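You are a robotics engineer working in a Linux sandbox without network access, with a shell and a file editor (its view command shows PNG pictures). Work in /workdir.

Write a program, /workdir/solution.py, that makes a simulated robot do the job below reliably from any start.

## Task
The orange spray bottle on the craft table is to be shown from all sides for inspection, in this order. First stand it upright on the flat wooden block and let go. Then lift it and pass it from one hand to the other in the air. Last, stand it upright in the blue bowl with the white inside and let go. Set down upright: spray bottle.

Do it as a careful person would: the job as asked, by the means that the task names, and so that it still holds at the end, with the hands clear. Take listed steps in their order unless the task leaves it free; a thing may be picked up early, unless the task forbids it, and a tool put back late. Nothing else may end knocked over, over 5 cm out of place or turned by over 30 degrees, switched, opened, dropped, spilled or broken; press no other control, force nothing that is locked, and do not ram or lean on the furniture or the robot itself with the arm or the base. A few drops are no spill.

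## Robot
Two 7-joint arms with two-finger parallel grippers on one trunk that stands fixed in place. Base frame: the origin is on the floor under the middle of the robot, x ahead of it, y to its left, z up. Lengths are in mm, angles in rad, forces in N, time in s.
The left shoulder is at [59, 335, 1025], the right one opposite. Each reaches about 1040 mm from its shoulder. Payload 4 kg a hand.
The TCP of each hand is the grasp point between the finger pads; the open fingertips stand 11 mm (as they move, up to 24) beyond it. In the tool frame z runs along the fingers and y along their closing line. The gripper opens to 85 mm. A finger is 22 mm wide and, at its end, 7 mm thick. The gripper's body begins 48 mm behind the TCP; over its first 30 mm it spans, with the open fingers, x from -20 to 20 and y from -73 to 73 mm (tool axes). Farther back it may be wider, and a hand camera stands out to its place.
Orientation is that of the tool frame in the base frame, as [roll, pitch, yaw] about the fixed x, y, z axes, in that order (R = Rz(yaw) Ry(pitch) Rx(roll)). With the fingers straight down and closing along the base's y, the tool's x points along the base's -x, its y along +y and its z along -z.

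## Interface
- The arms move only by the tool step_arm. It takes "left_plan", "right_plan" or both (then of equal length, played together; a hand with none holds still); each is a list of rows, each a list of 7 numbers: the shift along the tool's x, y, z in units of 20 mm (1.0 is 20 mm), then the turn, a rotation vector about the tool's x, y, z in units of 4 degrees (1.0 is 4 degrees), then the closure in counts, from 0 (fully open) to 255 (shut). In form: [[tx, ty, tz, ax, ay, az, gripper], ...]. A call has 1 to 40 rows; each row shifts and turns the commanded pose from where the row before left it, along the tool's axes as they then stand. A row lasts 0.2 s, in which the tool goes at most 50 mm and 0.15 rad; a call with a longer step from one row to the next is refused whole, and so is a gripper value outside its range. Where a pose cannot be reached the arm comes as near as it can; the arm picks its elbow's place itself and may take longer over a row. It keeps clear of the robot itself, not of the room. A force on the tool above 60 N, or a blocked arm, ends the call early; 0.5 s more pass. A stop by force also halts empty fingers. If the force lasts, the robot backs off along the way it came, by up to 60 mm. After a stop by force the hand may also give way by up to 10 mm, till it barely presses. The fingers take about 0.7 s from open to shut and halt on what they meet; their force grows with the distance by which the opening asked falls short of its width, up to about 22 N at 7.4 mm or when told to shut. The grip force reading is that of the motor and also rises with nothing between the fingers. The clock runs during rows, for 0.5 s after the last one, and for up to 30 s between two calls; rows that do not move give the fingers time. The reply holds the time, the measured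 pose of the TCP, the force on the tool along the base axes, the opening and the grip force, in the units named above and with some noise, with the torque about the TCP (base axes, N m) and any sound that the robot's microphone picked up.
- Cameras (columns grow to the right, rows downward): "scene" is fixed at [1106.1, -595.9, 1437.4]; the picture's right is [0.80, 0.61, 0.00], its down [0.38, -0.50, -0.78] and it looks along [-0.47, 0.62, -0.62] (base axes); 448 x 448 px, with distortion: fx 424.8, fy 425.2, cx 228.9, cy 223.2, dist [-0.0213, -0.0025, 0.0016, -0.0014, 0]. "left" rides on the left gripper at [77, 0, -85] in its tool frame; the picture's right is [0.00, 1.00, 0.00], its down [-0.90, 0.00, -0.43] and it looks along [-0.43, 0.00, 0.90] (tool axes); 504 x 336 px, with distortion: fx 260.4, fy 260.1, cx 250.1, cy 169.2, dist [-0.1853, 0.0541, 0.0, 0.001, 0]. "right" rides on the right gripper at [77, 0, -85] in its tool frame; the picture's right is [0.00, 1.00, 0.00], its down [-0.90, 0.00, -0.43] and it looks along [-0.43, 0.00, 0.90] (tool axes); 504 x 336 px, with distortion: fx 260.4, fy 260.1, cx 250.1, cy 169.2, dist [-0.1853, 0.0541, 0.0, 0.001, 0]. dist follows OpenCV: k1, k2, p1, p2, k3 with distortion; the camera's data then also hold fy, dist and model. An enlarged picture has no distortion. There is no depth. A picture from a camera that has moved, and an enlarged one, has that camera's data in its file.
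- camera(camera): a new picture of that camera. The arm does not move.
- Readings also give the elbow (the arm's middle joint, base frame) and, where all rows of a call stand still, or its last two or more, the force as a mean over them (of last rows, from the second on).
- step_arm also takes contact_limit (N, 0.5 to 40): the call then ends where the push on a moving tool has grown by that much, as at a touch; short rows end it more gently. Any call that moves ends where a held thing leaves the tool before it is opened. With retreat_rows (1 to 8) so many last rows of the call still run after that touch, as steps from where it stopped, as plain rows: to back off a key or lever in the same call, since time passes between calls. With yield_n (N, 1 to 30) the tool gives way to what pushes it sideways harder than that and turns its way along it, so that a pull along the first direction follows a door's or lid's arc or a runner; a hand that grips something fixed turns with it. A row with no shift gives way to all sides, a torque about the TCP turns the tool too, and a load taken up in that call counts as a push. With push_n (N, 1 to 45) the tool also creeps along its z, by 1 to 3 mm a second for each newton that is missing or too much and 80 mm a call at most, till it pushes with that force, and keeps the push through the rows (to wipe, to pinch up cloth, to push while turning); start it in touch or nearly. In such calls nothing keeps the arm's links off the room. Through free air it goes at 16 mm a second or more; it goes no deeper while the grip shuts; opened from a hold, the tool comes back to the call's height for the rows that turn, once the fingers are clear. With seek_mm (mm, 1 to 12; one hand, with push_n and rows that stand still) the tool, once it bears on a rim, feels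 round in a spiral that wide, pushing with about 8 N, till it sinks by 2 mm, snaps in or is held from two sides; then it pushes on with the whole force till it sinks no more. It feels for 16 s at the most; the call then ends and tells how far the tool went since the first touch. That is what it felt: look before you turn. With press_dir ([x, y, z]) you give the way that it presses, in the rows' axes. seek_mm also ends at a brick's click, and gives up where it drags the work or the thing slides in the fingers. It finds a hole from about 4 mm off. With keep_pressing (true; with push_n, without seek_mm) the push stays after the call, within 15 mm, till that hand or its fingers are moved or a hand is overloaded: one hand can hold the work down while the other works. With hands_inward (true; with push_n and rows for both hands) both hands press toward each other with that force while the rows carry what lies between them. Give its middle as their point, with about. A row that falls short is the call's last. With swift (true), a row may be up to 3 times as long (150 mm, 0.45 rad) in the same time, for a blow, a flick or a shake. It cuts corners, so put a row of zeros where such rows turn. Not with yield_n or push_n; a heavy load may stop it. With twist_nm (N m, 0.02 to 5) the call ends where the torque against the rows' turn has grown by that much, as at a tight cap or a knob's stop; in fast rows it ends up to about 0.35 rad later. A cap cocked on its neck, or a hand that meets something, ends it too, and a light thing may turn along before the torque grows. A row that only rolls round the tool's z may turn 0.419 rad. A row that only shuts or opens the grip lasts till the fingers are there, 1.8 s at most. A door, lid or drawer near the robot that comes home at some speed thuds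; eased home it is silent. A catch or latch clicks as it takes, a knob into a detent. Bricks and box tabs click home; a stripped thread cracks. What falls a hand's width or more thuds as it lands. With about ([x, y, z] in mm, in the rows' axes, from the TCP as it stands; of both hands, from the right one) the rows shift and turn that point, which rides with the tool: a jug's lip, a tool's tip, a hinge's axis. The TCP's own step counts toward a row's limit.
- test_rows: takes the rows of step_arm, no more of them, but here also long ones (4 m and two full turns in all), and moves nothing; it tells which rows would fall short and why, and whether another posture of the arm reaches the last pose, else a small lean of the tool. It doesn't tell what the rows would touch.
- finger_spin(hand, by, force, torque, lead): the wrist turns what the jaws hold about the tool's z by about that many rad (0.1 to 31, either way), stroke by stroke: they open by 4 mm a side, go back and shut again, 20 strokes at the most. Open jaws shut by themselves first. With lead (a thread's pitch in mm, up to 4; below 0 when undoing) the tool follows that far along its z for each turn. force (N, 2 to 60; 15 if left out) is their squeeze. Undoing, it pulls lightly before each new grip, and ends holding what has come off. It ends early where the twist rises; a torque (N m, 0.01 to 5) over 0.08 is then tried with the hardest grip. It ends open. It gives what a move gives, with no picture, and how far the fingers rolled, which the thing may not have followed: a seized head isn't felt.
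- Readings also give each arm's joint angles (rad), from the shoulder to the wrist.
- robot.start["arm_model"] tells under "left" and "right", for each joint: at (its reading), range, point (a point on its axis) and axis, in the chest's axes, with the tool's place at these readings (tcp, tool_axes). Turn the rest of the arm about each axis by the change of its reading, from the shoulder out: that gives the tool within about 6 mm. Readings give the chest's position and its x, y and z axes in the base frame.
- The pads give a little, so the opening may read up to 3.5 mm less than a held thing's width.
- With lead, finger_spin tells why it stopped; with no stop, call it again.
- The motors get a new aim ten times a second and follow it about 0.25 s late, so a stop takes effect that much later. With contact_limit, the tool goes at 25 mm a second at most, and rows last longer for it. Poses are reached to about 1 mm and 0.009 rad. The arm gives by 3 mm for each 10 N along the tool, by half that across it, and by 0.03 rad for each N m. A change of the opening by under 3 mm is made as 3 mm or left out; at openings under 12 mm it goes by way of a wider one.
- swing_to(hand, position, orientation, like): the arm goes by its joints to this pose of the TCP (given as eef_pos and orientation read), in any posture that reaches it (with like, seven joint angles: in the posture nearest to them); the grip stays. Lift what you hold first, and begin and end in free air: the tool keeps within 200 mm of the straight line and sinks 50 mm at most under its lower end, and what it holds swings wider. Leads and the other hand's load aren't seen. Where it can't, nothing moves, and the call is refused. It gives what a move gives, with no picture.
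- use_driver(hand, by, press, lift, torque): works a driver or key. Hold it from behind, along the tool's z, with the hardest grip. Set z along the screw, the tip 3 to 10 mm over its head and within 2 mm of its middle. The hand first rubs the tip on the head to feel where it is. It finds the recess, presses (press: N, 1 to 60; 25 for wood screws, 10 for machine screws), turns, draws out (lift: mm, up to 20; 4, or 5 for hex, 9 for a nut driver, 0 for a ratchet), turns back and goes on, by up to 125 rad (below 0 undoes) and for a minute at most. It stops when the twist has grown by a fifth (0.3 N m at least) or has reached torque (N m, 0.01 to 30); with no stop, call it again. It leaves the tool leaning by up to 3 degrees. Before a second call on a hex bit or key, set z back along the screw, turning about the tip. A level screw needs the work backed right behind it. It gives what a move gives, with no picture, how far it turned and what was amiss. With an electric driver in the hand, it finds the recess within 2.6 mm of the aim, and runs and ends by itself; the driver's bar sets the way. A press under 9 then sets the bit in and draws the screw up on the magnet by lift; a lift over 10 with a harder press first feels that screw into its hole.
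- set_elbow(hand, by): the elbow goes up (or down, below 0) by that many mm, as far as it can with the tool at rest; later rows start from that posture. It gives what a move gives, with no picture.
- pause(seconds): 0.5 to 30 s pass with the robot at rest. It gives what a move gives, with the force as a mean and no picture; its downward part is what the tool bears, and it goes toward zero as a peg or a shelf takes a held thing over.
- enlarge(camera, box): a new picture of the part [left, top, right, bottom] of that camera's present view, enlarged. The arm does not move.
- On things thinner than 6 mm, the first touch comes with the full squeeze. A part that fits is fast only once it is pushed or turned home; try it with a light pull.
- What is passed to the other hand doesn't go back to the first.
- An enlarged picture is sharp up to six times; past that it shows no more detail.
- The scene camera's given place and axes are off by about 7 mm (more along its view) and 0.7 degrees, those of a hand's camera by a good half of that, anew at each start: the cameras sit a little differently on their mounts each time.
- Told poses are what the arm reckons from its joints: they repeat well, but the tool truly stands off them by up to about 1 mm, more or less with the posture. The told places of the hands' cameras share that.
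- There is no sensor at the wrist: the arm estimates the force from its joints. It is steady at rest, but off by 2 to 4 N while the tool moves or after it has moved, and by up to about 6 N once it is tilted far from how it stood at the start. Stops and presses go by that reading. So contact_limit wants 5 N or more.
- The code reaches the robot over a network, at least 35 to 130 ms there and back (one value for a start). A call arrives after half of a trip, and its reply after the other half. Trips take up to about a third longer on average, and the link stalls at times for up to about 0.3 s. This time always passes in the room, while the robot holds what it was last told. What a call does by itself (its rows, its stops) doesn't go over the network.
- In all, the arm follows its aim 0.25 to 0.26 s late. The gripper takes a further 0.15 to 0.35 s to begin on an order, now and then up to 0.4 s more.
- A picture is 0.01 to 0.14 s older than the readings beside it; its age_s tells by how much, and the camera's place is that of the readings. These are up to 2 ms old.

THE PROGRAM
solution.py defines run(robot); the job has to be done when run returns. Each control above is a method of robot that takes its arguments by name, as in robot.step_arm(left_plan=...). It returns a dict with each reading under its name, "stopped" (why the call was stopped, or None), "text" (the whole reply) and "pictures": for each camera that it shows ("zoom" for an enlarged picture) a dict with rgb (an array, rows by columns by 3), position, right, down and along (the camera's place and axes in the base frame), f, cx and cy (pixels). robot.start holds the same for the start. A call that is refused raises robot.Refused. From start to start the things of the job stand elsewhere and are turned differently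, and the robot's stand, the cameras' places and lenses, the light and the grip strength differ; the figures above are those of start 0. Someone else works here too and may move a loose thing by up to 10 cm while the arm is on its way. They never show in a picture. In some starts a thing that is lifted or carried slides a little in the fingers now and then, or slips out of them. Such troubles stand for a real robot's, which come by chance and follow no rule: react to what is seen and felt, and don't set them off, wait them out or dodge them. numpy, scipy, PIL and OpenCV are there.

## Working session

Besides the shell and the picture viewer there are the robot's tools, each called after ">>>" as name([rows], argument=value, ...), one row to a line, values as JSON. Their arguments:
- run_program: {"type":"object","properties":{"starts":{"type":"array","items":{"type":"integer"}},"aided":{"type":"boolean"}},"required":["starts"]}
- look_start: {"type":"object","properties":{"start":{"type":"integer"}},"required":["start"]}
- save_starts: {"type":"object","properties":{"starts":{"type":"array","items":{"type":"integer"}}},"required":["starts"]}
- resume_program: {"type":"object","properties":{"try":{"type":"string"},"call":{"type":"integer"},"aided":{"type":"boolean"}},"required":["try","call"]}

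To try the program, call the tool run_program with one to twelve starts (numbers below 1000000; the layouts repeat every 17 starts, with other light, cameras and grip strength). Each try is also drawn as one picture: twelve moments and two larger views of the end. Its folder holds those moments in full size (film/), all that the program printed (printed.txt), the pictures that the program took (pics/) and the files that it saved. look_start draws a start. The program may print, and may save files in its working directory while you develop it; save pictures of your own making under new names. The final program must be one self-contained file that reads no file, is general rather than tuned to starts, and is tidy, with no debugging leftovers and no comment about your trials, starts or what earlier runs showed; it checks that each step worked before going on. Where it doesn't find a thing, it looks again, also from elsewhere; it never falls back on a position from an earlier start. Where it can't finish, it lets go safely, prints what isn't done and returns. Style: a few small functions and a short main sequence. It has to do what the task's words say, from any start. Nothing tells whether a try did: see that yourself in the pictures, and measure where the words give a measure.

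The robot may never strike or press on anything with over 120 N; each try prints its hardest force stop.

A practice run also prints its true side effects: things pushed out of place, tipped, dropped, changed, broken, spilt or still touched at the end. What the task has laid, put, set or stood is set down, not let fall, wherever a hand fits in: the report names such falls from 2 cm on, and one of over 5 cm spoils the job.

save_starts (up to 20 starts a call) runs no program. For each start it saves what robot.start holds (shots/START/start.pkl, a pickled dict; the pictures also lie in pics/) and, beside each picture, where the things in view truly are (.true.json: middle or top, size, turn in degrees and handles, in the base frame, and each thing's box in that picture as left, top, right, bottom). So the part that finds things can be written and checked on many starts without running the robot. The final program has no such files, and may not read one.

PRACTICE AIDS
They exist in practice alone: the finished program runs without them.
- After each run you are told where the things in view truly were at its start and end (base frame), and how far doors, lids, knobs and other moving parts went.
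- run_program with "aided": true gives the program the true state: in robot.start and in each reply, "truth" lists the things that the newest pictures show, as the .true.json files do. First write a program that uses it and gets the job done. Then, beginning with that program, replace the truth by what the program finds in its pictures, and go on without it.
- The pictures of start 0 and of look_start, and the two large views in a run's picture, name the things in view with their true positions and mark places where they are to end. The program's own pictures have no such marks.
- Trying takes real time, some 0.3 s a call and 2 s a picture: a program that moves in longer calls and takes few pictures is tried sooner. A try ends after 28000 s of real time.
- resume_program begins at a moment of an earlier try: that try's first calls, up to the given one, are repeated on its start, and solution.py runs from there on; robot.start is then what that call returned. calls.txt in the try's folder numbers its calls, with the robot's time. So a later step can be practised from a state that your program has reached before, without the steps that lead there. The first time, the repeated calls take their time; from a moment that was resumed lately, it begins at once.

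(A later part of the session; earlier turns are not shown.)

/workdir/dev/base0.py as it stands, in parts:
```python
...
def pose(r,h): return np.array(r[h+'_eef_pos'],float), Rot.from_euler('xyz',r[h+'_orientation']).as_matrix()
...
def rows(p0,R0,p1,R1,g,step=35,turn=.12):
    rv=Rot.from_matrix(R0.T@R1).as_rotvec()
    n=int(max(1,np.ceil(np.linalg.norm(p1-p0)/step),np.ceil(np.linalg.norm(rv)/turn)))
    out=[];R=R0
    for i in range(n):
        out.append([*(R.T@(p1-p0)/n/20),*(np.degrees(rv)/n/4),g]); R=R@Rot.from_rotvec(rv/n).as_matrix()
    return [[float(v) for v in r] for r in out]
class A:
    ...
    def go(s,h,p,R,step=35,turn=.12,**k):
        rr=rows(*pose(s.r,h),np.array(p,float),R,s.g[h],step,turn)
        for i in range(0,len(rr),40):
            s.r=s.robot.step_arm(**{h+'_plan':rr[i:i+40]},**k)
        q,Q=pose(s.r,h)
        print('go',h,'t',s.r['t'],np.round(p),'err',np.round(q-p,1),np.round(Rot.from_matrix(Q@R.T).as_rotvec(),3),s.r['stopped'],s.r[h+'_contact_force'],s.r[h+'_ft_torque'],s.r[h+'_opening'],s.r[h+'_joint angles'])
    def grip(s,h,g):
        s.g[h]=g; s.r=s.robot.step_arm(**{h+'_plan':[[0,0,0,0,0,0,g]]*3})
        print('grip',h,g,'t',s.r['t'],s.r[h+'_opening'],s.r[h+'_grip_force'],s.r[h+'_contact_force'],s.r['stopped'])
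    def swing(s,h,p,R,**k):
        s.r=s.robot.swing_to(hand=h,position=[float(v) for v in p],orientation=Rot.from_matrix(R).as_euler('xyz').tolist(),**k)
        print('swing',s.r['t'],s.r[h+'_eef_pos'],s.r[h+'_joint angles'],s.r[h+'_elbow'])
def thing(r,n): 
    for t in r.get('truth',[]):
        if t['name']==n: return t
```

```bash
cd /workdir; cat > dev/kin.py <<'E'
import numpy as np, pickle
from scipy.spatial.transform import Rotation as Rot
import cv2
def rod(v): return cv2.Rodrigues(np.asarray(v,float))[0]
class Kin:
    def __init__(s,start,h):
        m=start['arm_model'][h]; C=np.array(start['chest axes']).T; o=np.array(start['chest position'])
        s.q0=np.array(m['at']); s.lim=np.array(m['range']); s.pt=np.array(m['point'])@C.T+o; s.ax=np.array(m['axis'])@C.T
        s.ax/=np.linalg.norm(s.ax,axis=1)[:,None]
        s.tcp=C@m['tcp']+o; s.R=C@np.array(m['tool_axes']).T
    def fk(s,q):
        R=np.eye(3);t=np.zeros(3);P=[];A=[]
        for p,a,d in zip(s.pt,s.ax,q-s.q0):
            P.append(R@p+t);A.append(R@a); Q=rod(a*d); t=t+R@(p-Q@p); R=R@Q
        return R@s.tcp+t,R@s.R,np.array(P),np.array(A)
    def ik(s,p,R,q,n=60):
        q=np.array(q,float)
        for i in range(n):
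            x,X,P,A=s.fk(q)
            e=np.r_[(p-x)/300,Rot.from_matrix(R@X.T).as_rotvec()]
            if np.linalg.norm(e)<2e-3: return q,True
            J=np.vstack([np.cross(A,x-P).T/300,A.T])
            d=J.T@np.linalg.solve(J@J.T+.003*np.eye(6),e)
            q=np.clip(q+d/max(1,np.abs(d).max()/.4),s.lim[:,0]+.03,s.lim[:,1]-.03)
        return q,False
def frame(az,pitch=0.):
    z=np.array([np.cos(az)*np.cos(pitch),np.sin(az)*np.cos(pitch),-np.sin(pitch)])
    y=np.array([np.sin(az),-np.cos(az),0.])
    return np.column_stack([np.cross(y,z),y,z])
if __name__=='__main__':
    st=pickle.load(open('shots/0/start.pkl','rb'))
    for h in ['left','right']:
        k=Kin(st,h); x,X,P,A=k.fk(np.zeros(7)); print(h,x.round(),X.round(2),P.round(),A.round(2),sep='\n')
    for s in range(17):
        d=pickle.load(open(f'shots/{s}/start.pkl','rb')); print(d['left_joint angles'],d['right_joint angles'],d['left_orientation'],d['right_orientation'])
E
python3 dev/kin.py
```

```text
left
[  60.  329. 2069.]
[[-1. -0.  0.]
 [ 0. -1.  0.]
 [ 0.  0.  1.]]
[[  60.  330.  896.]
 [  60.  335. 1025.]
 [  60.  342. 1235.]
 [  60.  335. 1445.]
 [  60.  329. 1654.]
 [  60.  329. 1760.]
 [  60.  329. 1927.]]
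[[ 0.  0. -1.]
 [ 0.  1.  0.]
 [-0.  0.  1.]
 [ 0.  1. -0.]
 [ 0.  0.  1.]
 [ 0.  1. -0.]
 [ 0.  0.  1.]]
right
[  60. -328. 2069.]
[[-1. -0.  0.]
 [ 0. -1. -0.]
 [ 0. -0.  1.]]
[[  60. -330.  896.]
 [  60. -335. 1025.]
 [  60. -342. 1235.]
 [  60. -335. 1445.]
 [  60. -329. 1654.]
 [  60. -329. 1760.]
 [  60. -329. 1927.]]
[[ 0.  0.  1.]
 [ 0.  1.  0.]
 [-0. -0. -1.]
 [ 0.  1. -0.]
 [-0. -0. -1.]
 [ 0.  1.  0.]
 [-0.  0. -1.]]
[-0.148, 0.169, -0.569, 1.525, 0.093, 1.475, 2.717] [-0.475, 0.326, -1.131, 1.518, 0.295, 1.482, 2.48] [3.142, 0.0, -3.141] [3.141, 0.001, 3.14]
[0.012, 0.094, -0.29, 1.353, 0.028, 1.698, 2.843] [0.688, 0.204, 0.01, 1.218, -0.002, 1.717, 2.464] [3.14, 0.0, 3.141] [3.141, 0.0, -3.141]
[-0.141, 0.072, -0.415, 1.438, 0.028, 1.637, 2.871] [-0.288, 0.422, 0.508, 1.342, -0.202, 1.428, -2.354] [3.141, 0.0, 3.141] [-3.14, 0.0, -3.142]
[0.044, 0.337, -0.614, 1.417, 0.194, 1.449, 2.487] [-0.799, 0.328, -1.449, 1.496, 0.323, 1.6, 2.51] [3.141, 0.0, 3.142] [3.138, 0.0, 3.142]
[0.023, 0.101, -0.293, 1.426, 0.03, 1.618, 2.829] [0.068, 0.319, -0.581, 1.321, 0.173, 1.552, 2.512] [3.142, 0.0, 3.141] [-3.142, 0.0, 3.142]
[-0.103, 0.159, -0.52, 1.33, 0.079, 1.674, 2.738] [0.621, 0.159, -0.033, 1.384, 0.007, 1.599, 2.489] [3.142, -0.002, 3.141] [3.141, 0.0, -3.141]
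[2.187, -0.693, 1.3, 1.484, 0.688, 1.808, 2.372] [0.257, 0.365, -0.429, 1.241, 0.15, 1.566, 2.48] [-3.142, 0.002, 3.141] [3.142, 0.0, 3.141]
[-0.81, 0.48, -1.644, 1.557, 0.48, 1.616, 2.32] [0.709, 0.258, -0.03, 1.333, 0.009, 1.55, 2.403] [3.141, 0.0, -3.14] [-3.142, 0.0, 3.142]
[-0.438, 0.421, -0.944, 1.414, 0.339, 1.478, 2.648] [0.552, 0.113, -0.063, 1.382, 0.01, 1.646, 2.527] [3.141, 0.0, 3.141] [-3.14, 0.003, -3.142]
[-0.194, 0.227, -0.703, 1.513, 0.148, 1.457, 2.623] [-0.075, 0.318, -0.724, 1.424, 0.209, 1.477, 2.498] [3.138, -0.001, -3.138] [-3.141, 0.0, 3.142]
[0.093, 0.199, -0.368, 1.297, 0.072, 1.66, 2.693] [0.244, 0.375, -0.438, 1.339, 0.157, 1.461, 2.468] [3.141, -0.002, -3.142] [3.141, 0.0, 3.141]
[0.096, 0.307, -0.545, 1.23, 0.159, 1.644, 2.534] [-0.628, 0.59, -1.396, 1.401, 0.579, 1.616, 2.436] [3.141, 0.0, -3.142] [-3.142, 0.001, 3.14]
[-0.093, 0.19, -0.531, 1.562, 0.098, 1.417, 2.695] [0.117, 0.326, -0.546, 1.232, 0.168, 1.627, 2.51] [-3.141, 0.0, 3.141] [3.141, 0.0, -3.141]
[0.646, 0.148, 0.017, 1.274, -0.002, 1.717, 2.512] [-0.719, 0.335, -1.393, 1.482, 0.332, 1.597, 2.485] [-3.141, 0.0, -3.141] [-3.141, 0.0, 3.14]
[0.084, 0.347, -0.59, 1.386, 0.192, 1.464, 2.475] [-0.545, 0.286, -1.169, 1.435, 0.264, 1.59, 2.538] [-3.142, 0.002, 3.142] [3.14, 0.002, -3.141]
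[0.014, 0.29, -0.607, 1.304, 0.164, 1.597, 2.546] [0.042, 0.311, -0.59, 1.37, 0.171, 1.508, 2.522] [3.142, 0.002, 3.14] [3.14, 0.002, -3.141]
[-0.026, 0.166, -0.442, 1.491, 0.07, 1.499, 2.726] [0.581, 0.094, -0.007, 1.344, 0.0, 1.702, 2.553] [-3.142, 0.002, 3.142] [3.142, 0.0, 3.14]
```

```bash
cd /workdir; cat dev/base0.py > solution.py; cat >> solution.py <<'E'
def run(robot):
    a=A(robot)
    b=thing(robot.start,'small spray bottle'); c=np.array(b['centre']); yaw=np.radians(b['yaw'])
    shots=[]
    def snap(h,z=True):
        r=robot.camera(camera=h); shots.append((dict(r['pictures'][h]),r['truth']))
        b=thing(r,'small spray bottle')
        if not z or not b: return
        P=r['pictures'][h]; uv=[]
        for dx in (-55,55):
            for dz in (-120,120):
                v=np.array(b['centre'])+dx*P['right']+[0,0,dz]-P['position']; uv.append([P['cx']+P['f']*(v@P['right'])/(v@P['along']),P['cy']+P['f']*(v@P['down'])/(v@P['along'])])
        uv=np.array(uv); bx=[*uv.min(0),*uv.max(0)]
        r=robot.enlarge(camera=h,box=[int(max(0,bx[0]-15)),int(max(0,bx[1]-10)),int(min(504,bx[2]+15)),int(min(336,bx[3]+10))]); shots.append((dict(r['pictures']['zoom']),r['truth']))
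        print({k:v if k!='rgb' else v.shape for k,v in r['pictures']['zoom'].items()})
    a.swing('right',[560,-200,1080],frame(0.2,.4))
    a.swing('left',[560,300,1080],frame(-0.1,.4))
    snap('right',0);snap('left',0)
    print(a.r.keys())
    for az,d,z,pit in [(0.2,230,950,0),(0.,200,880,-.15),(0.,120,880,-.2),(.6,170,880,-.15)]:
        R=frame(az,pit); p=c-d*np.array([np.cos(az),np.sin(az),0]); p[2]=z
        a.go('right',p,R); snap('right')
    print(a.r['text']); print(a.r.keys(), a.r['pictures'].keys(), type(a.r['pictures']))
    rr=rows(*pose(a.r,'right'),np.array([1200,0,900.]),frame(0),0,100,.5)
    r=robot.test_rows(right_plan=rr); print(r)
    pickle.dump(shots,open('shots.pkl','wb'))
E
```

```text
(no output)
```

>>> run_program(starts=[11], aided=true)

```text
start 11: the program ran to its end; ended at 25 s after 17 calls; force stops 0; side effects: none; picture: runs/003_start11/film.png
truly, at the start (base frame, mm): small spray bottle middle [920.0, 3.0, 872.0], turned -92.0 degrees; wooden base middle [887.0, -142.0, 767.0], turned -43.0 degrees; cereal bowl middle [749.0, 84.0, 794.0], turned -79.0 degrees
truly, at the end (base frame, mm): small spray bottle middle [920.0, 3.0, 872.0], turned -92.0 degrees; wooden base middle [887.0, -142.0, 767.0], turned -43.0 degrees; cereal bowl middle [755.0, 87.0, 794.0], turned -72.0 degrees; small spray bottle trigger middle [922.0, 34.0, 940.0], turned to -0.0 degrees (shut 0.0, open 20.0); paper beak middle [985.0, -165.0, 761.0], its own corners [[974.0, -151.0, 761.0], [981.0, -182.0, 761.0], [996.0, -179.0, 761.0], [989.0, -148.0, 761.0]], 100% lying open; paper tail middle [990.0, -250.0, 761.0], its own corners [[982.0, -221.0, 761.0], [977.0, -269.0, 762.0], [984.0, -272.0, 762.0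], [1018.0, -238.0, 761.0]], 100% lying open; stapler top middle [1094.0, -148.0, 795.0], turned to -8.8 degrees (shut -9.0, open -140.0); stapler middle [1103.0, -149.0, 769.0], turned 172.0 degrees; staple magazine middle [1108.0, -150.0, 775.0], turned to -6.6 degrees (shut -7.0, open 2.0); paper wing middle [1070.0, -275.0, 761.0], its own corners [[1049.0, -261.0, 761.0], [1078.0, -302.0, 762.0], [1081.0, -301.0, 762.0], [1077.0, -250.0, 761.0]], 100% lying open; paper foot middle [1016.0, -361.0, 761.0], its own corners [[1007.0, -348.0, 761.0], [1001.0, -364.0, 760.0], [1023.0, -381.0, 761.0], [1035.0, -350.0, 762.0]], 100% lying open; pencil middle [1129.0, 12.0, 764.0], turned 128.0 degrees; googly eye middle [1146.0, 10.0, 762.0], turned -90.0 degrees; glue bottle middle [1136.0, 101.0, 772.0], turned -107.0 degrees; paper wing middle [1140.0, -285.0, 761.0], its own corners [[1115.0, -278.0, 761.0], [1156.0, -308.0, 762.0], [1158.0, -306.0, 762.0], [1139.0, -260.0, 761.0]], 100% lying open; eraser middle [1168.0, 24.0, 767.0], turned -116.0 degrees
truly, parts that move: small spray bottle trigger turns from 0 (shut) to 20 (open) degrees: -0 at the start, -0 to -0 on the way, -0 at the end; stapler top turns from -9 (shut) to -140 (open) degrees: -8.8 at the start, -8.8 to -8.8 on the way, -8.8 at the end; staple magazine turns from -7 (shut) to 2 (open) degrees: -6.6 at the start, -6.6 to -6.6 on the way, -6.6 at the end
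1.0], [981.0, -182.0, 761.0], [996.0, -179.0, 761.0], [989.0, -148.0, 761.0]], 'lies_open': 1.0}, {'name': 'paper tail', 'centre': [990.0, -250.0, 761.0], 'corners': [[1018.0, -238.0, 761.0], [982.0, -221.0, 761.0], [977.0, -269.0, 762.0], [984.0, -272.0, 762.0]], 'top_z': 762.0, 'own_corners': [[982.0, -221.0, 761.0], [977.0, -269.0, 762.0], [984.0, -272.0, 762.0], [1018.0, -238.0, 761.0]], 'lies_open': 1.0}, {'name': 'stapler top', 'centre': [1094.0, -148.0, 795.0], 'handles': [[1065.0, -144.0, 806.0]], 'moves': 'turns', 'axis': [-0.14, -0.99, 0.0], 'pivot': [1145.0, -155.0, 773.0], 'now': -8.8, 'shut_open': [-9.0, -140.0]}, {'name': 'stapler', 'centre': [1103.0, -149.0, 769.0], 'size': [96.0, 21.0, 18.0], 'yaw': 172.0, 'tilt': 0, 'foot_top_z': [760.0, 778.0]}, {'name': 'staple magazine', 'centre': [1108.0, -150.0, 775.0], 'moves': 'turns', 'axis': [-0.14, -0.99, 0.0], 'pivot': [1145.0, -155.0, 773.0], 'now': -6.6, 'shut_open': [-7.0, 2.0]}, {'name': 'paper wing', 'centre': [1070.0, -275.0, 761.0], 'corners': [[1081.0, -301.0, 762.0], [1069.0, -246.0, 761.0], [1052.0, -252.0, 761.0], [1078.0, -302.0, 762.0]], 'top_z': 762.0, 'own_corners': [[1049.0, -261.0, 761.0], [1078.0, -302.0, 762.0], [1081.0, -301.0, 762.0], [1077.0, -250.0, 761.0]], 'lies_open': 1.0}, {'name': 'paper foot', 'centre': [1016.0, -361.0, 761.0], 'corners': [[1035.0, -350.0, 762.0], [1001.0, -351.0, 760.0], [998.0, -359.0, 760.0], [1023.0, -381.0, 761.0]], 'top_z': 762.0, 'own_corners': [[1007.0, -348.0, 761.0], [1001.0, -364.0, 760.0], [1023.0, -381.0, 761.0], [1035.0, -350.0, 762.0]], 'lies_open': 1.0}, {'name': 'pencil', 'centre': [1129.0, 12.0, 764.0], 'size': [8.0, 7.0, 118.0], 'yaw': 128.0, 'tilt': 90, 'foot_top_z': [760.0, 767.0]}, {'name': 'googly eye', 'centre': [1146.0, 10.0, 762.0], 'size':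 [13.0, 13.0, 3.0], 'yaw': -90.0, 'tilt': 0, 'foot_top_z': [760.0, 763.0]}, {'name': 'glue bottle', 'centre': [1136.0, 101.0, 772.0], 'size': [24.0, 24.0, 77.0], 'yaw': -107.0, 'tilt': 90, 'foot_top_z': [760.0, 784.0]}, {'name': 'paper wing', 'centre': [1140.0, -285.0, 761.0], 'corners': [[1158.0, -306.0, 762.0], [1130.0, -258.0, 761.0], [1116.0, -269.0, 761.0], [1156.0, -308.0, 762.0]], 'top_z': 762.0, 'own_corners': [[1115.0, -278.0, 761.0], [1156.0, -308.0, 762.0], [1158.0, -306.0, 762.0], [1139.0, -260.0, 761.0]], 'lies_open': 1.0}, {'name': 'eraser', 'centre': [1168.0, 24.0, 767.0], 'size': [33.0, 23.0, 11.0], 'yaw': -116.0, 'tilt': 12, 'foot_top_z': [758.0, 776.0]}], 'pictures': {}}
```

```bash
cd /workdir/runs/003_start11; cut -c1-900 printed.txt; cat calls.txt | cut -c1-150; ls . pics film; python3 -c "
import pickle,numpy as np,cv2
from PIL import Image
S=pickle.load(open('shots.pkl','rb'))
print([s[0]['rgb'].shape for s in S])
Image.fromarray(np.vstack([np.hstack([S[i][0]['rgb'] for i in r]) for r in [(0,1,2),(4,6,8)]])).save('/tmp/a.png')
Image.fromarray(np.hstack([cv2.resize(S[i][0]['rgb'],(int(S[i][0]['rgb'].shape[1]*800/S[i][0]['rgb'].shape[0]),800)) for i in (3,5,9)])).save('/tmp/b.png')
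"
```

```text
swing 7.1 [560.1, -200.4, 1079.7] [-0.688, 0.227, -1.136, 2.353, -0.548, -0.588, 0.574] [123.1, -393.9, 1436.1]
swing 15.3 [559.7, 299.9, 1080.4] [-0.588, 0.072, -0.607, 2.4, 0.134, -0.485, -0.049] [78.2, 350.0, 1444.9]
dict_keys(['stopped', 'text', 't', 'left_eef_pos', 'left_orientation', 'left_contact_force', 'left_ft_torque', 'left_opening', 'left_grip_force', 'left_joint angles', 'left_elbow', 'right_eef_pos', 'right_orientation', 'right_contact_force', 'right_ft_torque', 'right_opening', 'right_grip_force', 'right_joint angles', 'right_elbow', 'chest position', 'chest axes', 'truth', 'pictures'])
go right t 18.4 [695. -43. 950.] err [ 1.4 -1.5  0.8] [ 0.001 -0.004 -0.002] None [-2.2, -0.8, -1.3] [-0.18, -0.39, 0.21] 85.2 [0.187, 1.107, -0.59, 1.981, -0.241, -1.585, 0.536]
{'position': array([ 612.6,  -60.6, 1027.1]), 'right': array([ 1.946e-01, -9.809e-01,  4.000e-04]), 'down': array([-0.417 , -0.0831, -0.9051]), 'along': array([ 0.8878,  0.176 , -0.4252]), 'f': 452.0, 'cx': 257.8, 'cy': 179.4, 'age_s': 0.049, 'rgb': (332, 504, 3)}
go right t 20.0 [720.   3. 880.] err [-0.2  0.5 -0.4] [ 0.     0.    -0.002] None [-0.2, -0.7, 0.1] [0.01, -0.01, 0.22] 85.2 [0.417, 1.41, -0.541, 1.567, -0.358, -1.778, 0.571]
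{'position': array([624.8,   3. , 943.4]), 'right': array([-1.9e-03, -1.0e+00,  7.0e-04]), 'down': array([-2.906e-01, -2.000e-04, -9.569e-01]), 'along': array([ 0.9569, -0.0021, -0.2906]), 'f': 365.6, 'cx': 253.1, 'cy': 209.9, 'age_s': 0.029, 'rgb': (332, 504, 3)}
go right t 22.4 [800.   3. 880.] err [-0.3  0.2  0.5] [ 0.     0.003 -0.   ] None [0.1, -1.4, -0.7] [0.0, -0.4, 0.17] 85.2 [0.387, 1.464, -0.496, 1.3, -0.283, -1.578, 0.592]
{'position': array([701.7,   3.1, 938.7]), 'right': array([-1.e-03, -1.e+00,  4.e-04]), 'down': array([-2.435e-01, -1.000e-04, -9.699e-01]), 'along': array([ 0.9699, -0.0012, -0.2435]), 'f': 276.8, 'cx': 253.4, 'cy': 171.9, 'age_s': 0.033, 'rgb': (332, 504, 3)}
go right t 24.6 [780. -93. 880.] err [-0.1 -0.  -0.2] [ 0.001 -0.006 -0.004] None [-0.8, -0.1, -0.1] [-0.21, -0.05, 0.06] 85.2 [0.002, 1.314, -0.202, 1.627, 0.565, -1.449, 0.061]
{'position': array([ 700.9, -146.5,  942.2]), 'right': array([ 0.5615, -0.8274,  0.0037]), 'down': array([-0.2343, -0.1633, -0.9583]), 'along': array([ 0.7936,  0.5373, -0.2855]), 'f': 333.1, 'cx': 253.7, 'cy': 199.3, 'age_s': 0.036, 'rgb': (332, 504, 3)}
t: 24.6
left_eef_pos: [560.0, 299.9, 1080.2]
left_orientation: [3.136, -1.169, -0.1]
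left_contact_force: [-2.0, -4.1, -2.2]
left_ft_torque: [0.23, -0.44, 0.33]
left_opening: 85.2
left_grip_force: 0.2
left_joint angles: [-0.586, 0.073, -0.607, 2.4, 0.133, -0.487, -0.049]
left_elbow: [78.9, 350.0, 1445.1]
right_eef_pos: [779.6, -93.0, 879.8]
right_orientation: [0.014, -1.415, -2.559]
right_contact_force: [-0.8, -0.1, -0.1]
right_ft_torque: [-0.21, -0.05, 0.06]
right_opening: 85.2
right_grip_force: 0.0
right_joint angles: [0.002, 1.314, -0.202, 1.627, 0.565, -1.449, 0.061]
right_elbow: [466.9, -334.9, 1133.0]
right joints allow a turn about the tool's z of: [4.538, -4.712]
chest position: [-0.0, 0.1, 1024.7]
chest axes: [[1.0, -0.0001, 0.0], [0.0001, 1.0, 0.0], [0.0, 0.0, 1.0]]
dict_keys(['stopped', 'text', 't', 'left_eef_pos', 'left_orientation', 'left_contact_force', 'left_ft_torque', 'left_opening', 'left_grip_force', 'left_joint angles', 'left_elbow', 'right_eef_pos', 'right_orientation', 'right_contact_force', 'right_ft_torque', 'right_opening', 'right_grip_force', 'right_joint angles', 'right_elbow', "right joints allow a turn about the tool's z of", 'chest position', 'chest axes', 'truth', 'pictures']) dict_keys([]) <class 'dict'>
{'stopped': None, 'text': 'right hand would fall short: row 4, 5 (row 4: joint 4 at its end (1 is at the shoulder); short by 74.0 mm and 0.105 rad; no clear posture reaches the last pose from here)', 'right hand would fall short': 'row 4, 5 (row 4: joint 4 at its end (1 is at the shoulder); short by 74.0 mm and 0.105 rad; no clear posture reaches the last pose from here)', 'truth': [{'name': 'small spray bottle', 'centre': [920.0, 3.0, 872.0], 'size': [99.0, 52.0, 225.0], 'yaw': -92.0, 'tilt': 0, 'foot_top_z': [760.0, 985.0]}, {'name': 'wooden base', 'centre': [887.0, -142.0, 767.0], 'size': [110.0, 80.0, 14.0], 'yaw': -43.0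, 'tilt': 0, 'foot_top_z': [760.0, 774.0]}, {'name': 'cereal bowl', 'centre': [755.0, 87.0, 794.0], 'size': [150.0, 148.0, 68.0], 'yaw': -72.0, 'tilt': 0, 'foot_top_z': [760.0, 828.0]}, {'name': 'small spray bottle trigger', 'centre': [922.0, 34.0, 940.0], 'handles': 
1 7.1 s swing_to
2 15.3 s swing_to
3 15.4 s camera
4 15.6 s camera
5 18.4 s step_arm
6 18.5 s camera
7 18.7 s enlarge
8 20.0 s step_arm
9 20.4 s camera
10 20.5 s enlarge
11 22.4 s step_arm
12 22.6 s camera
13 22.7 s enlarge
14 24.6 s step_arm
15 24.8 s camera
16 24.9 s enlarge
17 25.0 s test_rows
.:
calls.txt
film
film.png
pics
printed.txt
shots.pkl
solution.py

film:
00_0s.png
01_0s.png
02_7s.png
03_7s.png
04_7s.png
05_15s.png
06_15s.png
07_20s.png
08_20s.png
09_20s.png
10_25s.png
11_25s.png

pics:
000_left.json
000_left.png
000_right.json
000_right.png
000_scene.json
000_scene.png
005_right.json
005_right.png
006_left.json
006_left.png
008_right.json
008_right.png
009_zoom.json
009_zoom.png
011_right.json
011_right.png
013_zoom.json
013_zoom.png
015_right.json
015_right.png
016_zoom.json
016_zoom.png
018_right.json
018_right.png
019_zoom.json
019_zoom.png
[(336, 504, 3), (336, 504, 3), (336, 504, 3), (332, 504, 3), (336, 504, 3), (332, 504, 3), (336, 504, 3), (332, 504, 3), (336, 504, 3), (332, 504, 3)]
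```

View /tmp/a.png

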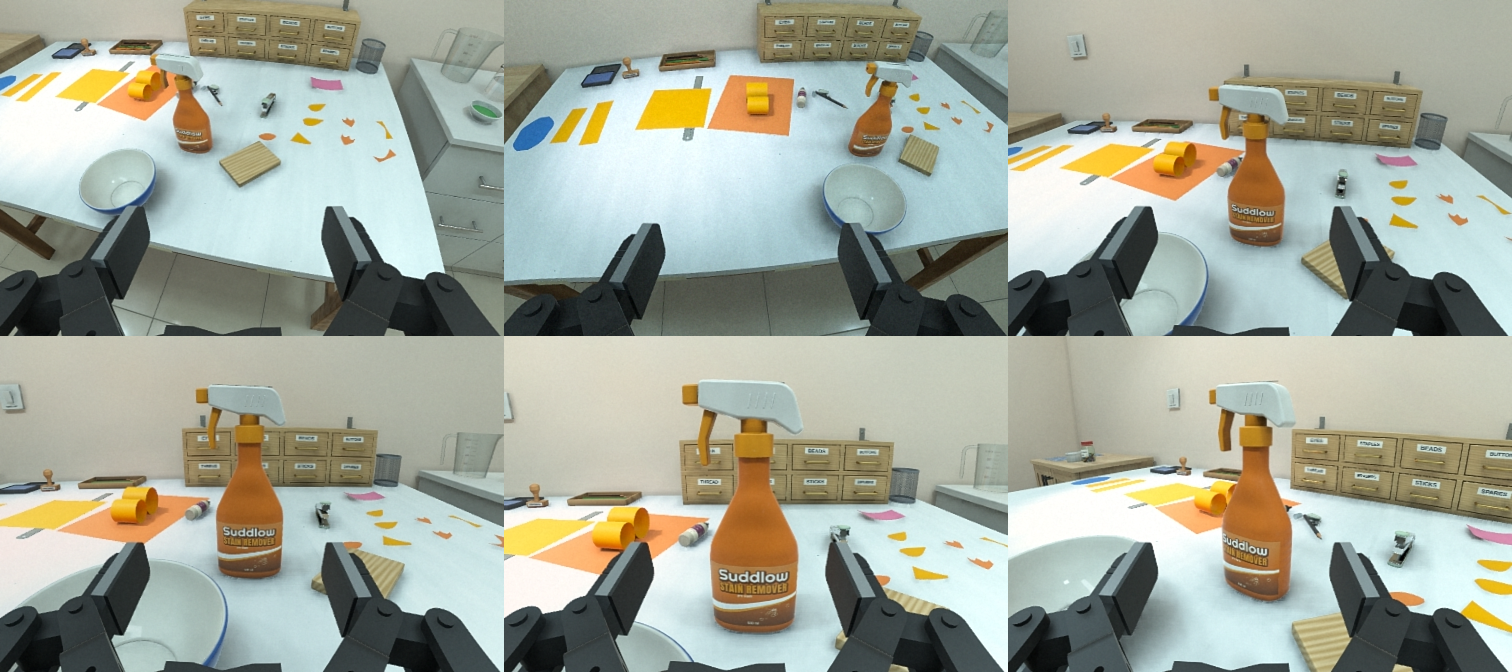

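View /tmp/b.png

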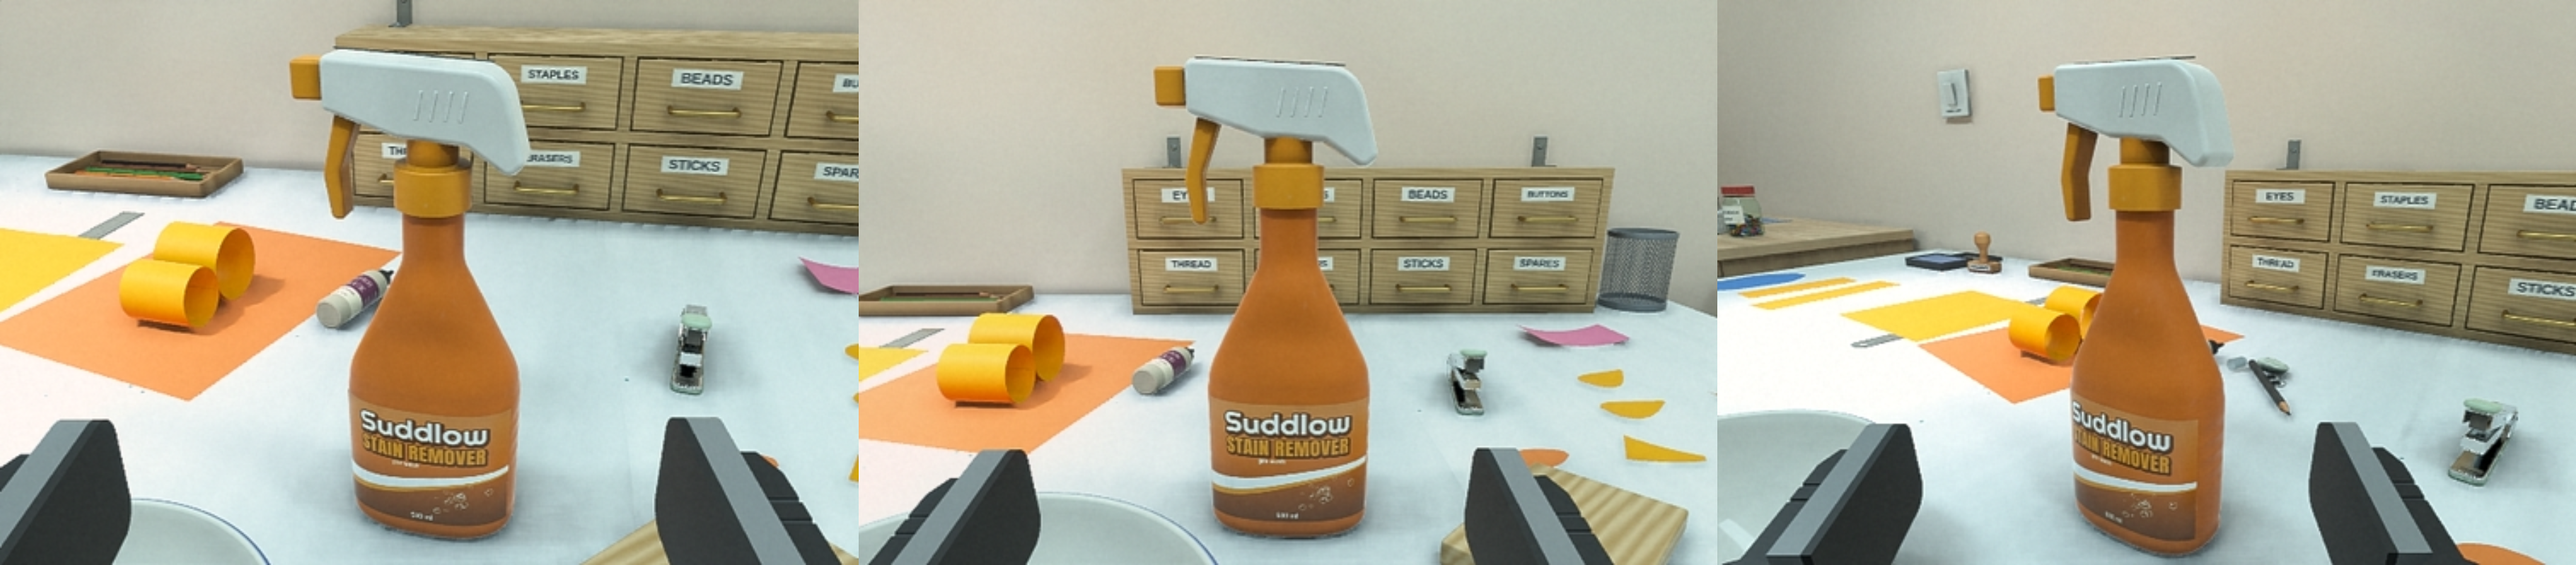

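```bash
cd /workdir; cat > /tmp/a.py <<'E'
import pickle,numpy as np,cv2
from PIL import Image
S=pickle.load(open('runs/003_start11/shots.pkl','rb'))
def proj(P,X):
    v=X-P['position']; z=v@P['along']; x=v@P['right']/z; y=v@P['down']/z
    if 'dist' in P:
        k1,k2,p1,p2,k3=P['dist']; r=x*x+y*y; f=1+k1*r+k2*r*r
        x,y=x*f+2*p1*x*y+p2*(r+2*x*x),y*f+p1*(r+2*y*y)+2*p2*x*y
    return P['cx']+P['f']*x,P['cy']+P.get('fy',P['f'])*y
out=[]
for i in (5,7):
    P=S[i][0]; yaw=np.radians(-92)
    u,z=np.meshgrid(np.arange(-60,70,.25),np.arange(240,-20,-.25))
    X=np.stack([920+u*np.cos(yaw),3+u*np.sin(yaw),760+z],-1)
    a,b=proj(P,X); im=cv2.remap(P['rgb'],a.astype('f4'),b.astype('f4'),cv2.INTER_CUBIC)
    for k in range(-60,70,10):
        x=(k+60)*4; im[:,x]=im[:,x]*.6; cv2.putText(im,str(k),(x,12),0,.4,(0,0,255))
    for k in range(-10,240,10):
        y=(240-k)*4; im[y]=im[y]*.6; cv2.putText(im,str(k),(0,y),0,.4,(0,0,255))
    out.append(im)
Image.fromarray(np.hstack(out)).save('/tmp/a.png')
E
python3 /tmp/a.py
```

```text
(no output)
```

View /tmp/a.png

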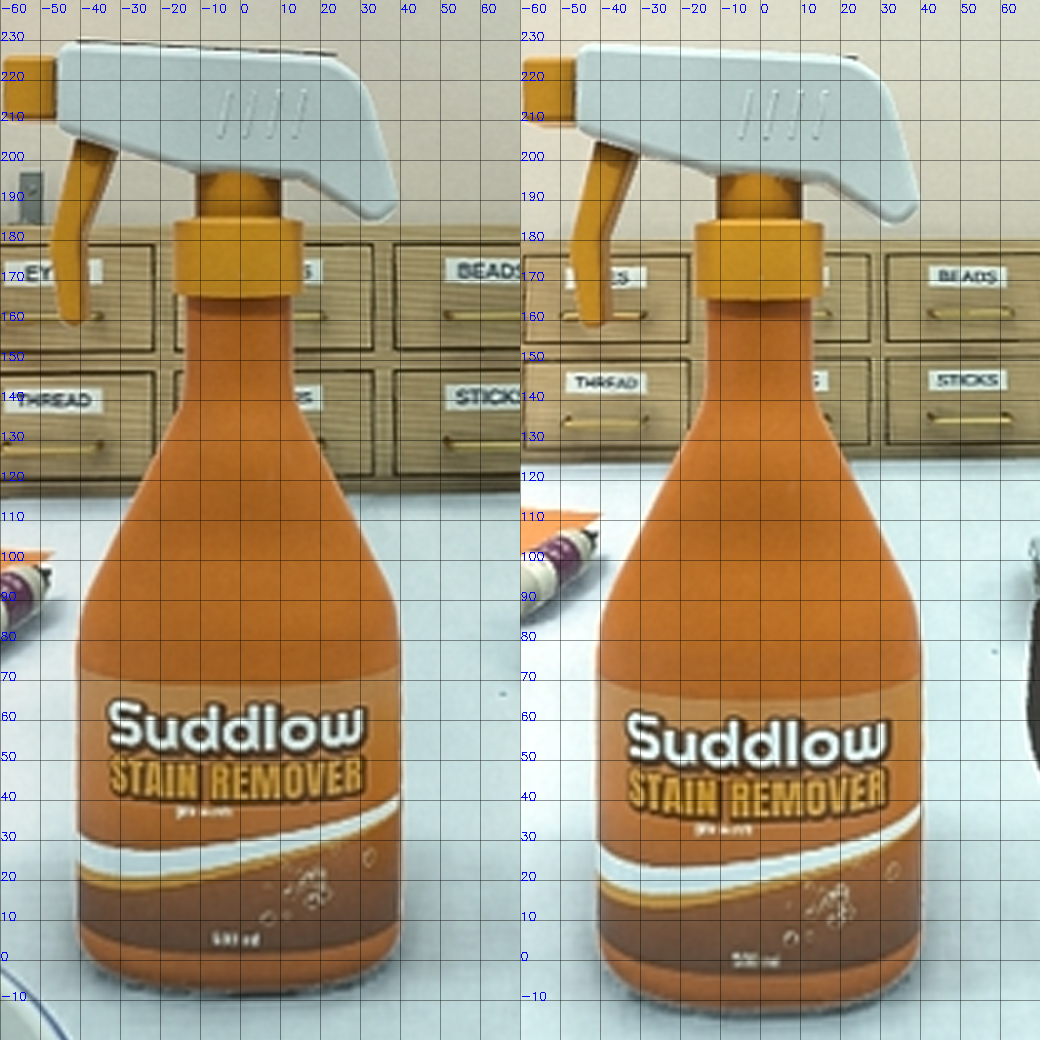

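```bash
cd /workdir; cat dev/base0.py > solution.py; cat >> solution.py <<'E'
def run(robot):
    a=A(robot)
    b=thing(robot.start,'small spray bottle'); c=np.array(b['centre']); c[2]=760
    shots=[]
    def snap(h):
        r=robot.camera(camera=h); shots.append((dict(r['pictures'][h]),pose(r,'right'),pose(r,'left')))
        r=robot.enlarge(camera=h,box=[100,0,450,233]); shots.append((dict(r['pictures']['zoom']),pose(r,'right'),pose(r,'left')))
        print(thing(r,'small spray bottle'))
    a.swing('right',[560,-200,1080],frame(0.2,.4))
    a.swing('left',[560,300,1080],frame(-0.1,.4))
    a.go('left',[640,260,890],frame(-np.pi/2+.15,-.15))
    R=frame(0)
    a.go('right',c+[-100,0,148],R)
    snap('left')
    for g in (30,60,90,120,150,180,210,240,255,130): a.grip('right',g)
    snap('right')
    a.go('right',c+[-5,0,148],R,step=10)
    snap('right')
    for z in (136,140,143,146,149,152,155,158,148):
        a.go('right',c+[-5,0,z],R,step=10)
        a.grip('right',255); a.grip('right',255); print(thing(a.r,'small spray bottle')); a.grip('right',130)
    a.grip('right',255)
    print(robot.pause(seconds=1)['right_contact_force'])
    a.go('right',c+[-5,0,168],R,step=10)
    print(robot.pause(seconds=1)['right_contact_force'])
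    snap('left');snap('right')
    a.go('left',[660,130,1080],frame(-np.pi/2,.8))
    snap('left')
    a.go('right',c+[-5,0,130],R,step=2,contact_limit=6); print(a.r['text'])
    a.grip('right',130)
    a.go('right',c+[-100,0,148],R)
    pickle.dump(shots,open('shots.pkl','wb'))
    print('.'*3000)
E
```

```text
(no output)
```

>>> run_program(starts=[9], aided=true)

```text
start 9: the program crashed; ended at 22 s after 5 calls; force stops 0; side effects: none; picture: runs/004_start9/film.png
truly, at the start (base frame, mm): small spray bottle middle [724.0, 12.0, 872.0], turned 90.0 degrees; wooden base middle [886.0, -175.0, 767.0], turned 72.0 degrees; cereal bowl middle [869.0, 473.0, 794.0], turned 70.0 degrees; small spray bottle trigger middle [724.0, -18.0, 940.0], turned to -0.0 degrees (shut 0.0, open 20.0)
truly, at the end (base frame, mm): small spray bottle middle [724.0, 12.0, 872.0], turned 90.0 degrees; wooden base middle [886.0, -175.0, 767.0], turned 72.0 degrees; cereal bowl middle [869.0, 473.0, 794.0], turned 70.0 degrees; small spray bottle trigger middle [724.0, -18.0, 940.0], turned to -0.0 degrees (shut 0.0, open 20.0)
truly, parts that move: small spray bottle trigger turns from 0 (shut) to 20 (open) degrees: -0 at the start, -0 to -0 on the way, -0 at the end
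swing 7.0 [560.5, -199.9, 1079.8] [-0.323, 0.133, -0.696, 2.363, -0.375, -0.538, 0.339] [105.9, -352.8, 1442.0]
swing 15.5 [560.0, 299.6, 1079.8] [-0.627, 0.079, -0.654, 2.4, 0.108, -0.49, -0.021] [80.0, 352.1, 1444.9]
go left t 18.7 [640 260 890] err [-0.4  0.  -0.4] [-0.002  0.001  0.002] None [0.4, 0.1, 0.5] [-0.27, 0.02, 0.14] 85.1 [-0.656, 1.45, -0.508, 1.187, 2.11, -1.52, -0.682]
go right t 21.3 [624.  12. 908.] err [-1.2 -0.5 -0.5] [-0.001  0.004  0.   ] None [-2.2, -1.6, -0.3] [0.34, 0.42, 0.49] 85.1 [0.723, 1.127, -0.298, 1.878, -0.82, -1.663, 0.295]
Traceback (most recent call last):
  File "solution.py", line 47, in run
    snap('left')
    ~~~~^^^^^^^^
  File "solution.py", line 39, in snap
    r=robot.camera(camera=h); shots.append((dict(r['pictures'][h]),pose(r,'right'),pose(r,'left')))
                                                                   ~~~~^^^^^^^^^^^
  File "solution.py", line 5, in pose
    def pose(r,h): return np.array(r[h+'_eef_pos'],float), Rot.from_euler('xyz',r[h+'_orientation']).as_matrix()
                                   ~^^^^^^^^^^^^^^
KeyError: 'right_eef_pos'
```

```bash
cd /workdir; sed -i "s/pose(r,'right'),pose(r,'left')/pose(a.r,'right'),pose(a.r,'left')/; s/print('.'\*3000)/print(' '*3000)/" solution.py
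```

```text
(no output)
```

>>> run_program(starts=[9], aided=true)

```text
start 9: the program ran to its end; ended at 107 s after 71 calls; force stops 0; side effects: none; picture: runs/005_start9/film.png
truly, at the start (base frame, mm): small spray bottle middle [724.0, 12.0, 872.0], turned 90.0 degrees; wooden base middle [886.0, -175.0, 767.0], turned 72.0 degrees; cereal bowl middle [869.0, 473.0, 794.0], turned 70.0 degrees; small spray bottle trigger middle [724.0, -18.0, 940.0], turned to -0.0 degrees (shut 0.0, open 20.0)
truly, at the end (base frame, mm): small spray bottle middle [725.0, 6.0, 872.0], turned 88.0 degrees; wooden base middle [886.0, -175.0, 767.0], turned 72.0 degrees; cereal bowl middle [869.0, 473.0, 794.0], turned 70.0 degrees; small spray bottle trigger middle [724.0, -25.0, 940.0], turned to -0.0 degrees (shut 0.0, open 20.0)
truly, parts that move: small spray bottle trigger turns from 0 (shut) to 20 (open) degrees: -0 at the start, -0 to -0 on the way, -0 at the end; stapler top turns from -9 (shut) to -140 (open) degrees: -8.8 at the start, -8.8 to -8.8 on the way, -8.8 at the end; staple magazine turns from -7 (shut) to 2 (open) degrees: -6.6 at the start, -6.6 to -6.6 on the way, -6.6 at the end
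```

```bash
cd /workdir/runs/005_start9; sed "s/'name': 'small spray bottle', //; s/'size': \[99.0, 52.0, 225.0\], //" printed.txt | grep -v '^left_\|^chest' | cut -c1-125 | tail -n +5;  python3 -c "
import pickle,numpy as np,cv2
from PIL import Image
S=pickle.load(open('shots.pkl','rb'))
Image.fromarray(np.vstack([np.hstack([cv2.resize(S[i][0]['rgb'],(504,336)) for i in r]) for r in [(0,2,4),(6,7,8),(9,10,11)]])).save('/tmp/a.png')
"
```

```text
{'centre': [724.0, 12.0, 872.0], 'yaw': 90.0, 'tilt': 0, 'foot_top_z': [760.0, 985.0]}
grip right 30 t 23.2 75.2 0.0 [-1.5, -1.9, -1.2] None
grip right 60 t 24.9 65.3 0.0 [-1.7, -2.1, -1.3] None
grip right 90 t 26.5 55.2 0.1 [-1.8, -2.0, -1.2] None
grip right 120 t 28.2 45.1 0.1 [-1.5, -2.0, -1.3] None
grip right 150 t 29.8 35.2 0.0 [-1.6, -1.8, -1.1] None
grip right 180 t 31.5 25.3 0.0 [-1.6, -1.9, -1.2] None
grip right 210 t 33.2 15.2 0.1 [-1.6, -2.1, -1.1] None
grip right 240 t 34.7 4.8 0.0 [-1.6, -1.8, -1.3] None
grip right 255 t 36.3 0.0 26.4 [-1.6, -2.0, -1.1] None
grip right 130 t 38.2 41.9 0.0 [-1.8, -2.0, -1.2] None
{'centre': [724.0, 12.0, 872.0], 'yaw': 90.0, 'tilt': 0, 'foot_top_z': [760.0, 985.0]}
go right t 41.2 [719.  12. 908.] err [-0.2  0.1  0.3] [-0.    -0.     0.002] None [-2.6, 0.0, 1.0] [0.26, 0.34, 0.27] 41.9 [0
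{'centre': [739.0, 10.0, 874.0], 'yaw': 90.0, 'tilt': 8, 'foot_top_z': [758.0, 990.0]}
go right t 42.5 [719.  12. 896.] err [0.1 1.9 3.5] [ 0.006 -0.003  0.002] None [-2.0, -0.4, 3.7] [0.42, 0.75, 0.37] 42.4 [0.6
grip right 255 t 44.2 39.7 31.2 [-2.4, 0.3, 2.7] None
grip right 255 t 45.4 39.7 31.4 [-2.2, 0.4, 2.8] None
{'centre': [737.0, 5.0, 874.0], 'yaw': 90.0, 'tilt': 7, 'foot_top_z': [757.0, 991.0]}
grip right 130 t 46.7 42.4 1.0 [-1.8, 0.1, 1.9] None
go right t 47.7 [719.  12. 900.] err [ 0.1 -1.5 -2.1] [ 0.    -0.     0.001] None [-1.3, 0.4, -1.4] [0.33, 0.17, 0.33] 41.9 [
grip right 255 t 49.3 38.7 31.8 [-1.4, 1.1, -1.5] None
grip right 255 t 50.5 38.7 31.1 [-1.5, 1.1, -1.2] None
{'centre': [736.0, 3.0, 874.0], 'yaw': 90.0, 'tilt': 7, 'foot_top_z': [756.0, 992.0]}
grip right 130 t 51.8 42.4 0.8 [-2.7, 1.4, 0.5] None
go right t 52.7 [719.  12. 903.] err [-0.1 -1.  -1.6] [-0.007  0.     0.003] None [-2.3, -0.9, -2.0] [0.42, 0.11, 0.43] 42.4 
grip right 255 t 54.5 33.6 31.4 [-1.2, 1.0, 0.2] None
grip right 255 t 55.7 33.6 32.2 [-1.3, 1.1, 0.5] None
{'centre': [732.0, 4.0, 874.0], 'yaw': 89.0, 'tilt': 5, 'foot_top_z': [757.0, 991.0]}
grip right 130 t 57.2 41.9 0.7 [-1.3, 0.3, -0.6] None
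go right t 58.0 [719.  12. 906.] err [-0.3  0.6  0. ] [ 0.005  0.005 -0.001] None [-1.1, 0.3, -1.7] [0.38, 0.13, 0.31] 41.9 [
grip right 255 t 59.9 28.5 31.8 [-1.8, 1.6, 1.1] None
grip right 255 t 61.1 28.5 31.7 [-1.8, 1.6, 1.0] None
{'centre': [727.0, 4.0, 873.0], 'yaw': 88.0, 'tilt': 1, 'foot_top_z': [759.0, 987.0]}
grip right 130 t 62.8 41.9 0.1 [-1.5, -1.4, -0.8] None
go right t 63.6 [719.  12. 909.] err [ 0.  -0.2  0.4] [-0.001  0.    -0.002] None [-2.0, -0.3, -1.8] [0.43, 0.2, 0.27] 41.9 [
grip right 255 t 65.4 28.0 32.4 [-2.4, 0.2, 0.7] None
grip right 255 t 66.7 28.0 31.5 [-2.7, 0.3, 1.2] None
{'centre': [726.0, 4.0, 873.0], 'yaw': 88.0, 'tilt': 1, 'foot_top_z': [759.0, 986.0]}
grip right 130 t 68.1 41.3 0.1 [-2.0, -0.6, -1.8] None
go right t 69.0 [719.  12. 912.] err [-0.2 -0.1 -0.3] [-0.     0.    -0.002] None [-1.0, -0.7, -2.1] [0.33, 0.1, 0.33] 41.3 [
grip right 255 t 70.6 28.0 32.2 [-1.6, 1.0, -0.5] None
grip right 255 t 71.8 28.0 31.5 [-1.2, 1.0, 0.2] None
{'centre': [726.0, 4.0, 873.0], 'yaw': 88.0, 'tilt': 1, 'foot_top_z': [759.0, 986.0]}
grip right 130 t 73.5 42.4 0.0 [-0.7, 0.7, -1.4] None
go right t 74.4 [719.  12. 915.] err [ 0.1  0.7 -1. ] [ 0.    -0.    -0.002] None [-1.3, -1.6, -2.0] [0.3, 0.15, 0.49] 42.4 [
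grip right 255 t 76.0 32.3 31.7 [-2.1, -0.7, -1.8] None
grip right 255 t 77.2 32.3 31.9 [-2.0, -0.8, -1.4] None
{'centre': [726.0, 5.0, 873.0], 'yaw': 88.0, 'tilt': 1, 'foot_top_z': [760.0, 986.0]}
grip right 130 t 78.9 41.9 0.0 [-2.2, -1.3, -2.7] None
go right t 79.8 [719.  12. 918.] err [0.  0.4 0.1] [0.002 0.    0.001] None [-1.3, -0.9, -1.9] [0.41, 0.21, 0.44] 41.9 [0.625
grip right 255 t 81.4 32.3 31.7 [-1.8, 0.2, -1.3] None
grip right 255 t 82.6 32.3 31.9 [-2.0, 0.2, -0.8] None
{'centre': [726.0, 5.0, 873.0], 'yaw': 88.0, 'tilt': 1, 'foot_top_z': [760.0, 986.0]}
grip right 130 t 84.3 41.9 0.0 [-1.9, -0.5, -1.3] None
go right t 85.3 [719.  12. 908.] err [-0.1  0.3  0.2] [-0.005 -0.002 -0.001] None [-2.0, -1.0, -0.2] [0.35, 0.37, 0.4] 41.9 [
grip right 255 t 87.0 28.5 31.7 [-1.8, 0.2, 0.7] None
grip right 255 t 88.2 28.5 31.7 [-1.8, 0.0, 1.0] None
{'centre': [726.0, 4.0, 873.0], 'yaw': 88.0, 'tilt': 1, 'foot_top_z': [760.0, 986.0]}
grip right 130 t 89.8 41.3 0.0 [-2.1, -1.0, -1.5] None
grip right 255 t 91.7 28.5 31.9 [-2.2, 0.5, -0.7] None
[-2.1, 0.5, -0.1]
go right t 95.1 [719.  12. 928.] err [0.  0.6 0.9] [ 0.     0.002 -0.002] None [-1.6, -0.9, -8.1] [0.47, 0.08, 0.39] 28.5 [0.
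[-1.7, -0.7, -8.1]
{'centre': [725.0, 4.0, 893.0], 'yaw': 88.0, 'tilt': 1, 'foot_top_z': [780.0, 1007.0]}
{'centre': [725.0, 4.0, 893.0], 'yaw': 88.0, 'tilt': 1, 'foot_top_z': [780.0, 1007.0]}
go left t 99.9 [ 660  130 1080] err [ 0.  -0.3  0.2] [-0.002  0.     0.004] None [-0.3, 1.1, -0.5] [-0.52, 0.02, 0.23] 85.1 [
{'centre': [726.0, 4.0, 893.0], 'yaw': 88.0, 'tilt': 1, 'foot_top_z': [780.0, 1007.0]}
go right t 103.7 [719.  12. 890.] err [ 0.3  0.2 18.1] [ 0.    -0.     0.002] stopped in row 14 (right hand): the force on th
t: 103.7
right_eef_pos: [719.3, 12.2, 908.1]
right_orientation: [2.386, -1.571, 0.758]
right_contact_force: [-1.3, -0.2, -2.8]
right_ft_torque: [0.31, 0.42, 0.36]
right_opening: 28.5
right_grip_force: 31.6
right_joint angles: [0.623, 1.154, -0.234, 1.653, -0.707, -1.447, 0.387]
right_elbow: [375.1, -110.1, 1196.0]
right joints allow a turn about the tool's z of: [4.887, -5.934]
stopped in row 14 (right hand): the force on the tool changed by as much as was asked; the commanded pose now lies on the row
grip right 130 t 106.1 41.6 0.2 [-1.0, -1.0, -0.2] None
go right t 107.3 [624.  12. 908.] err [-0.4  0.2  0.2] [-0.     0.002  0.001] None [-0.2, -1.0, -0.8] [0.4, 0.3, 0.38] 41.6 [
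                                                                                                                             
```

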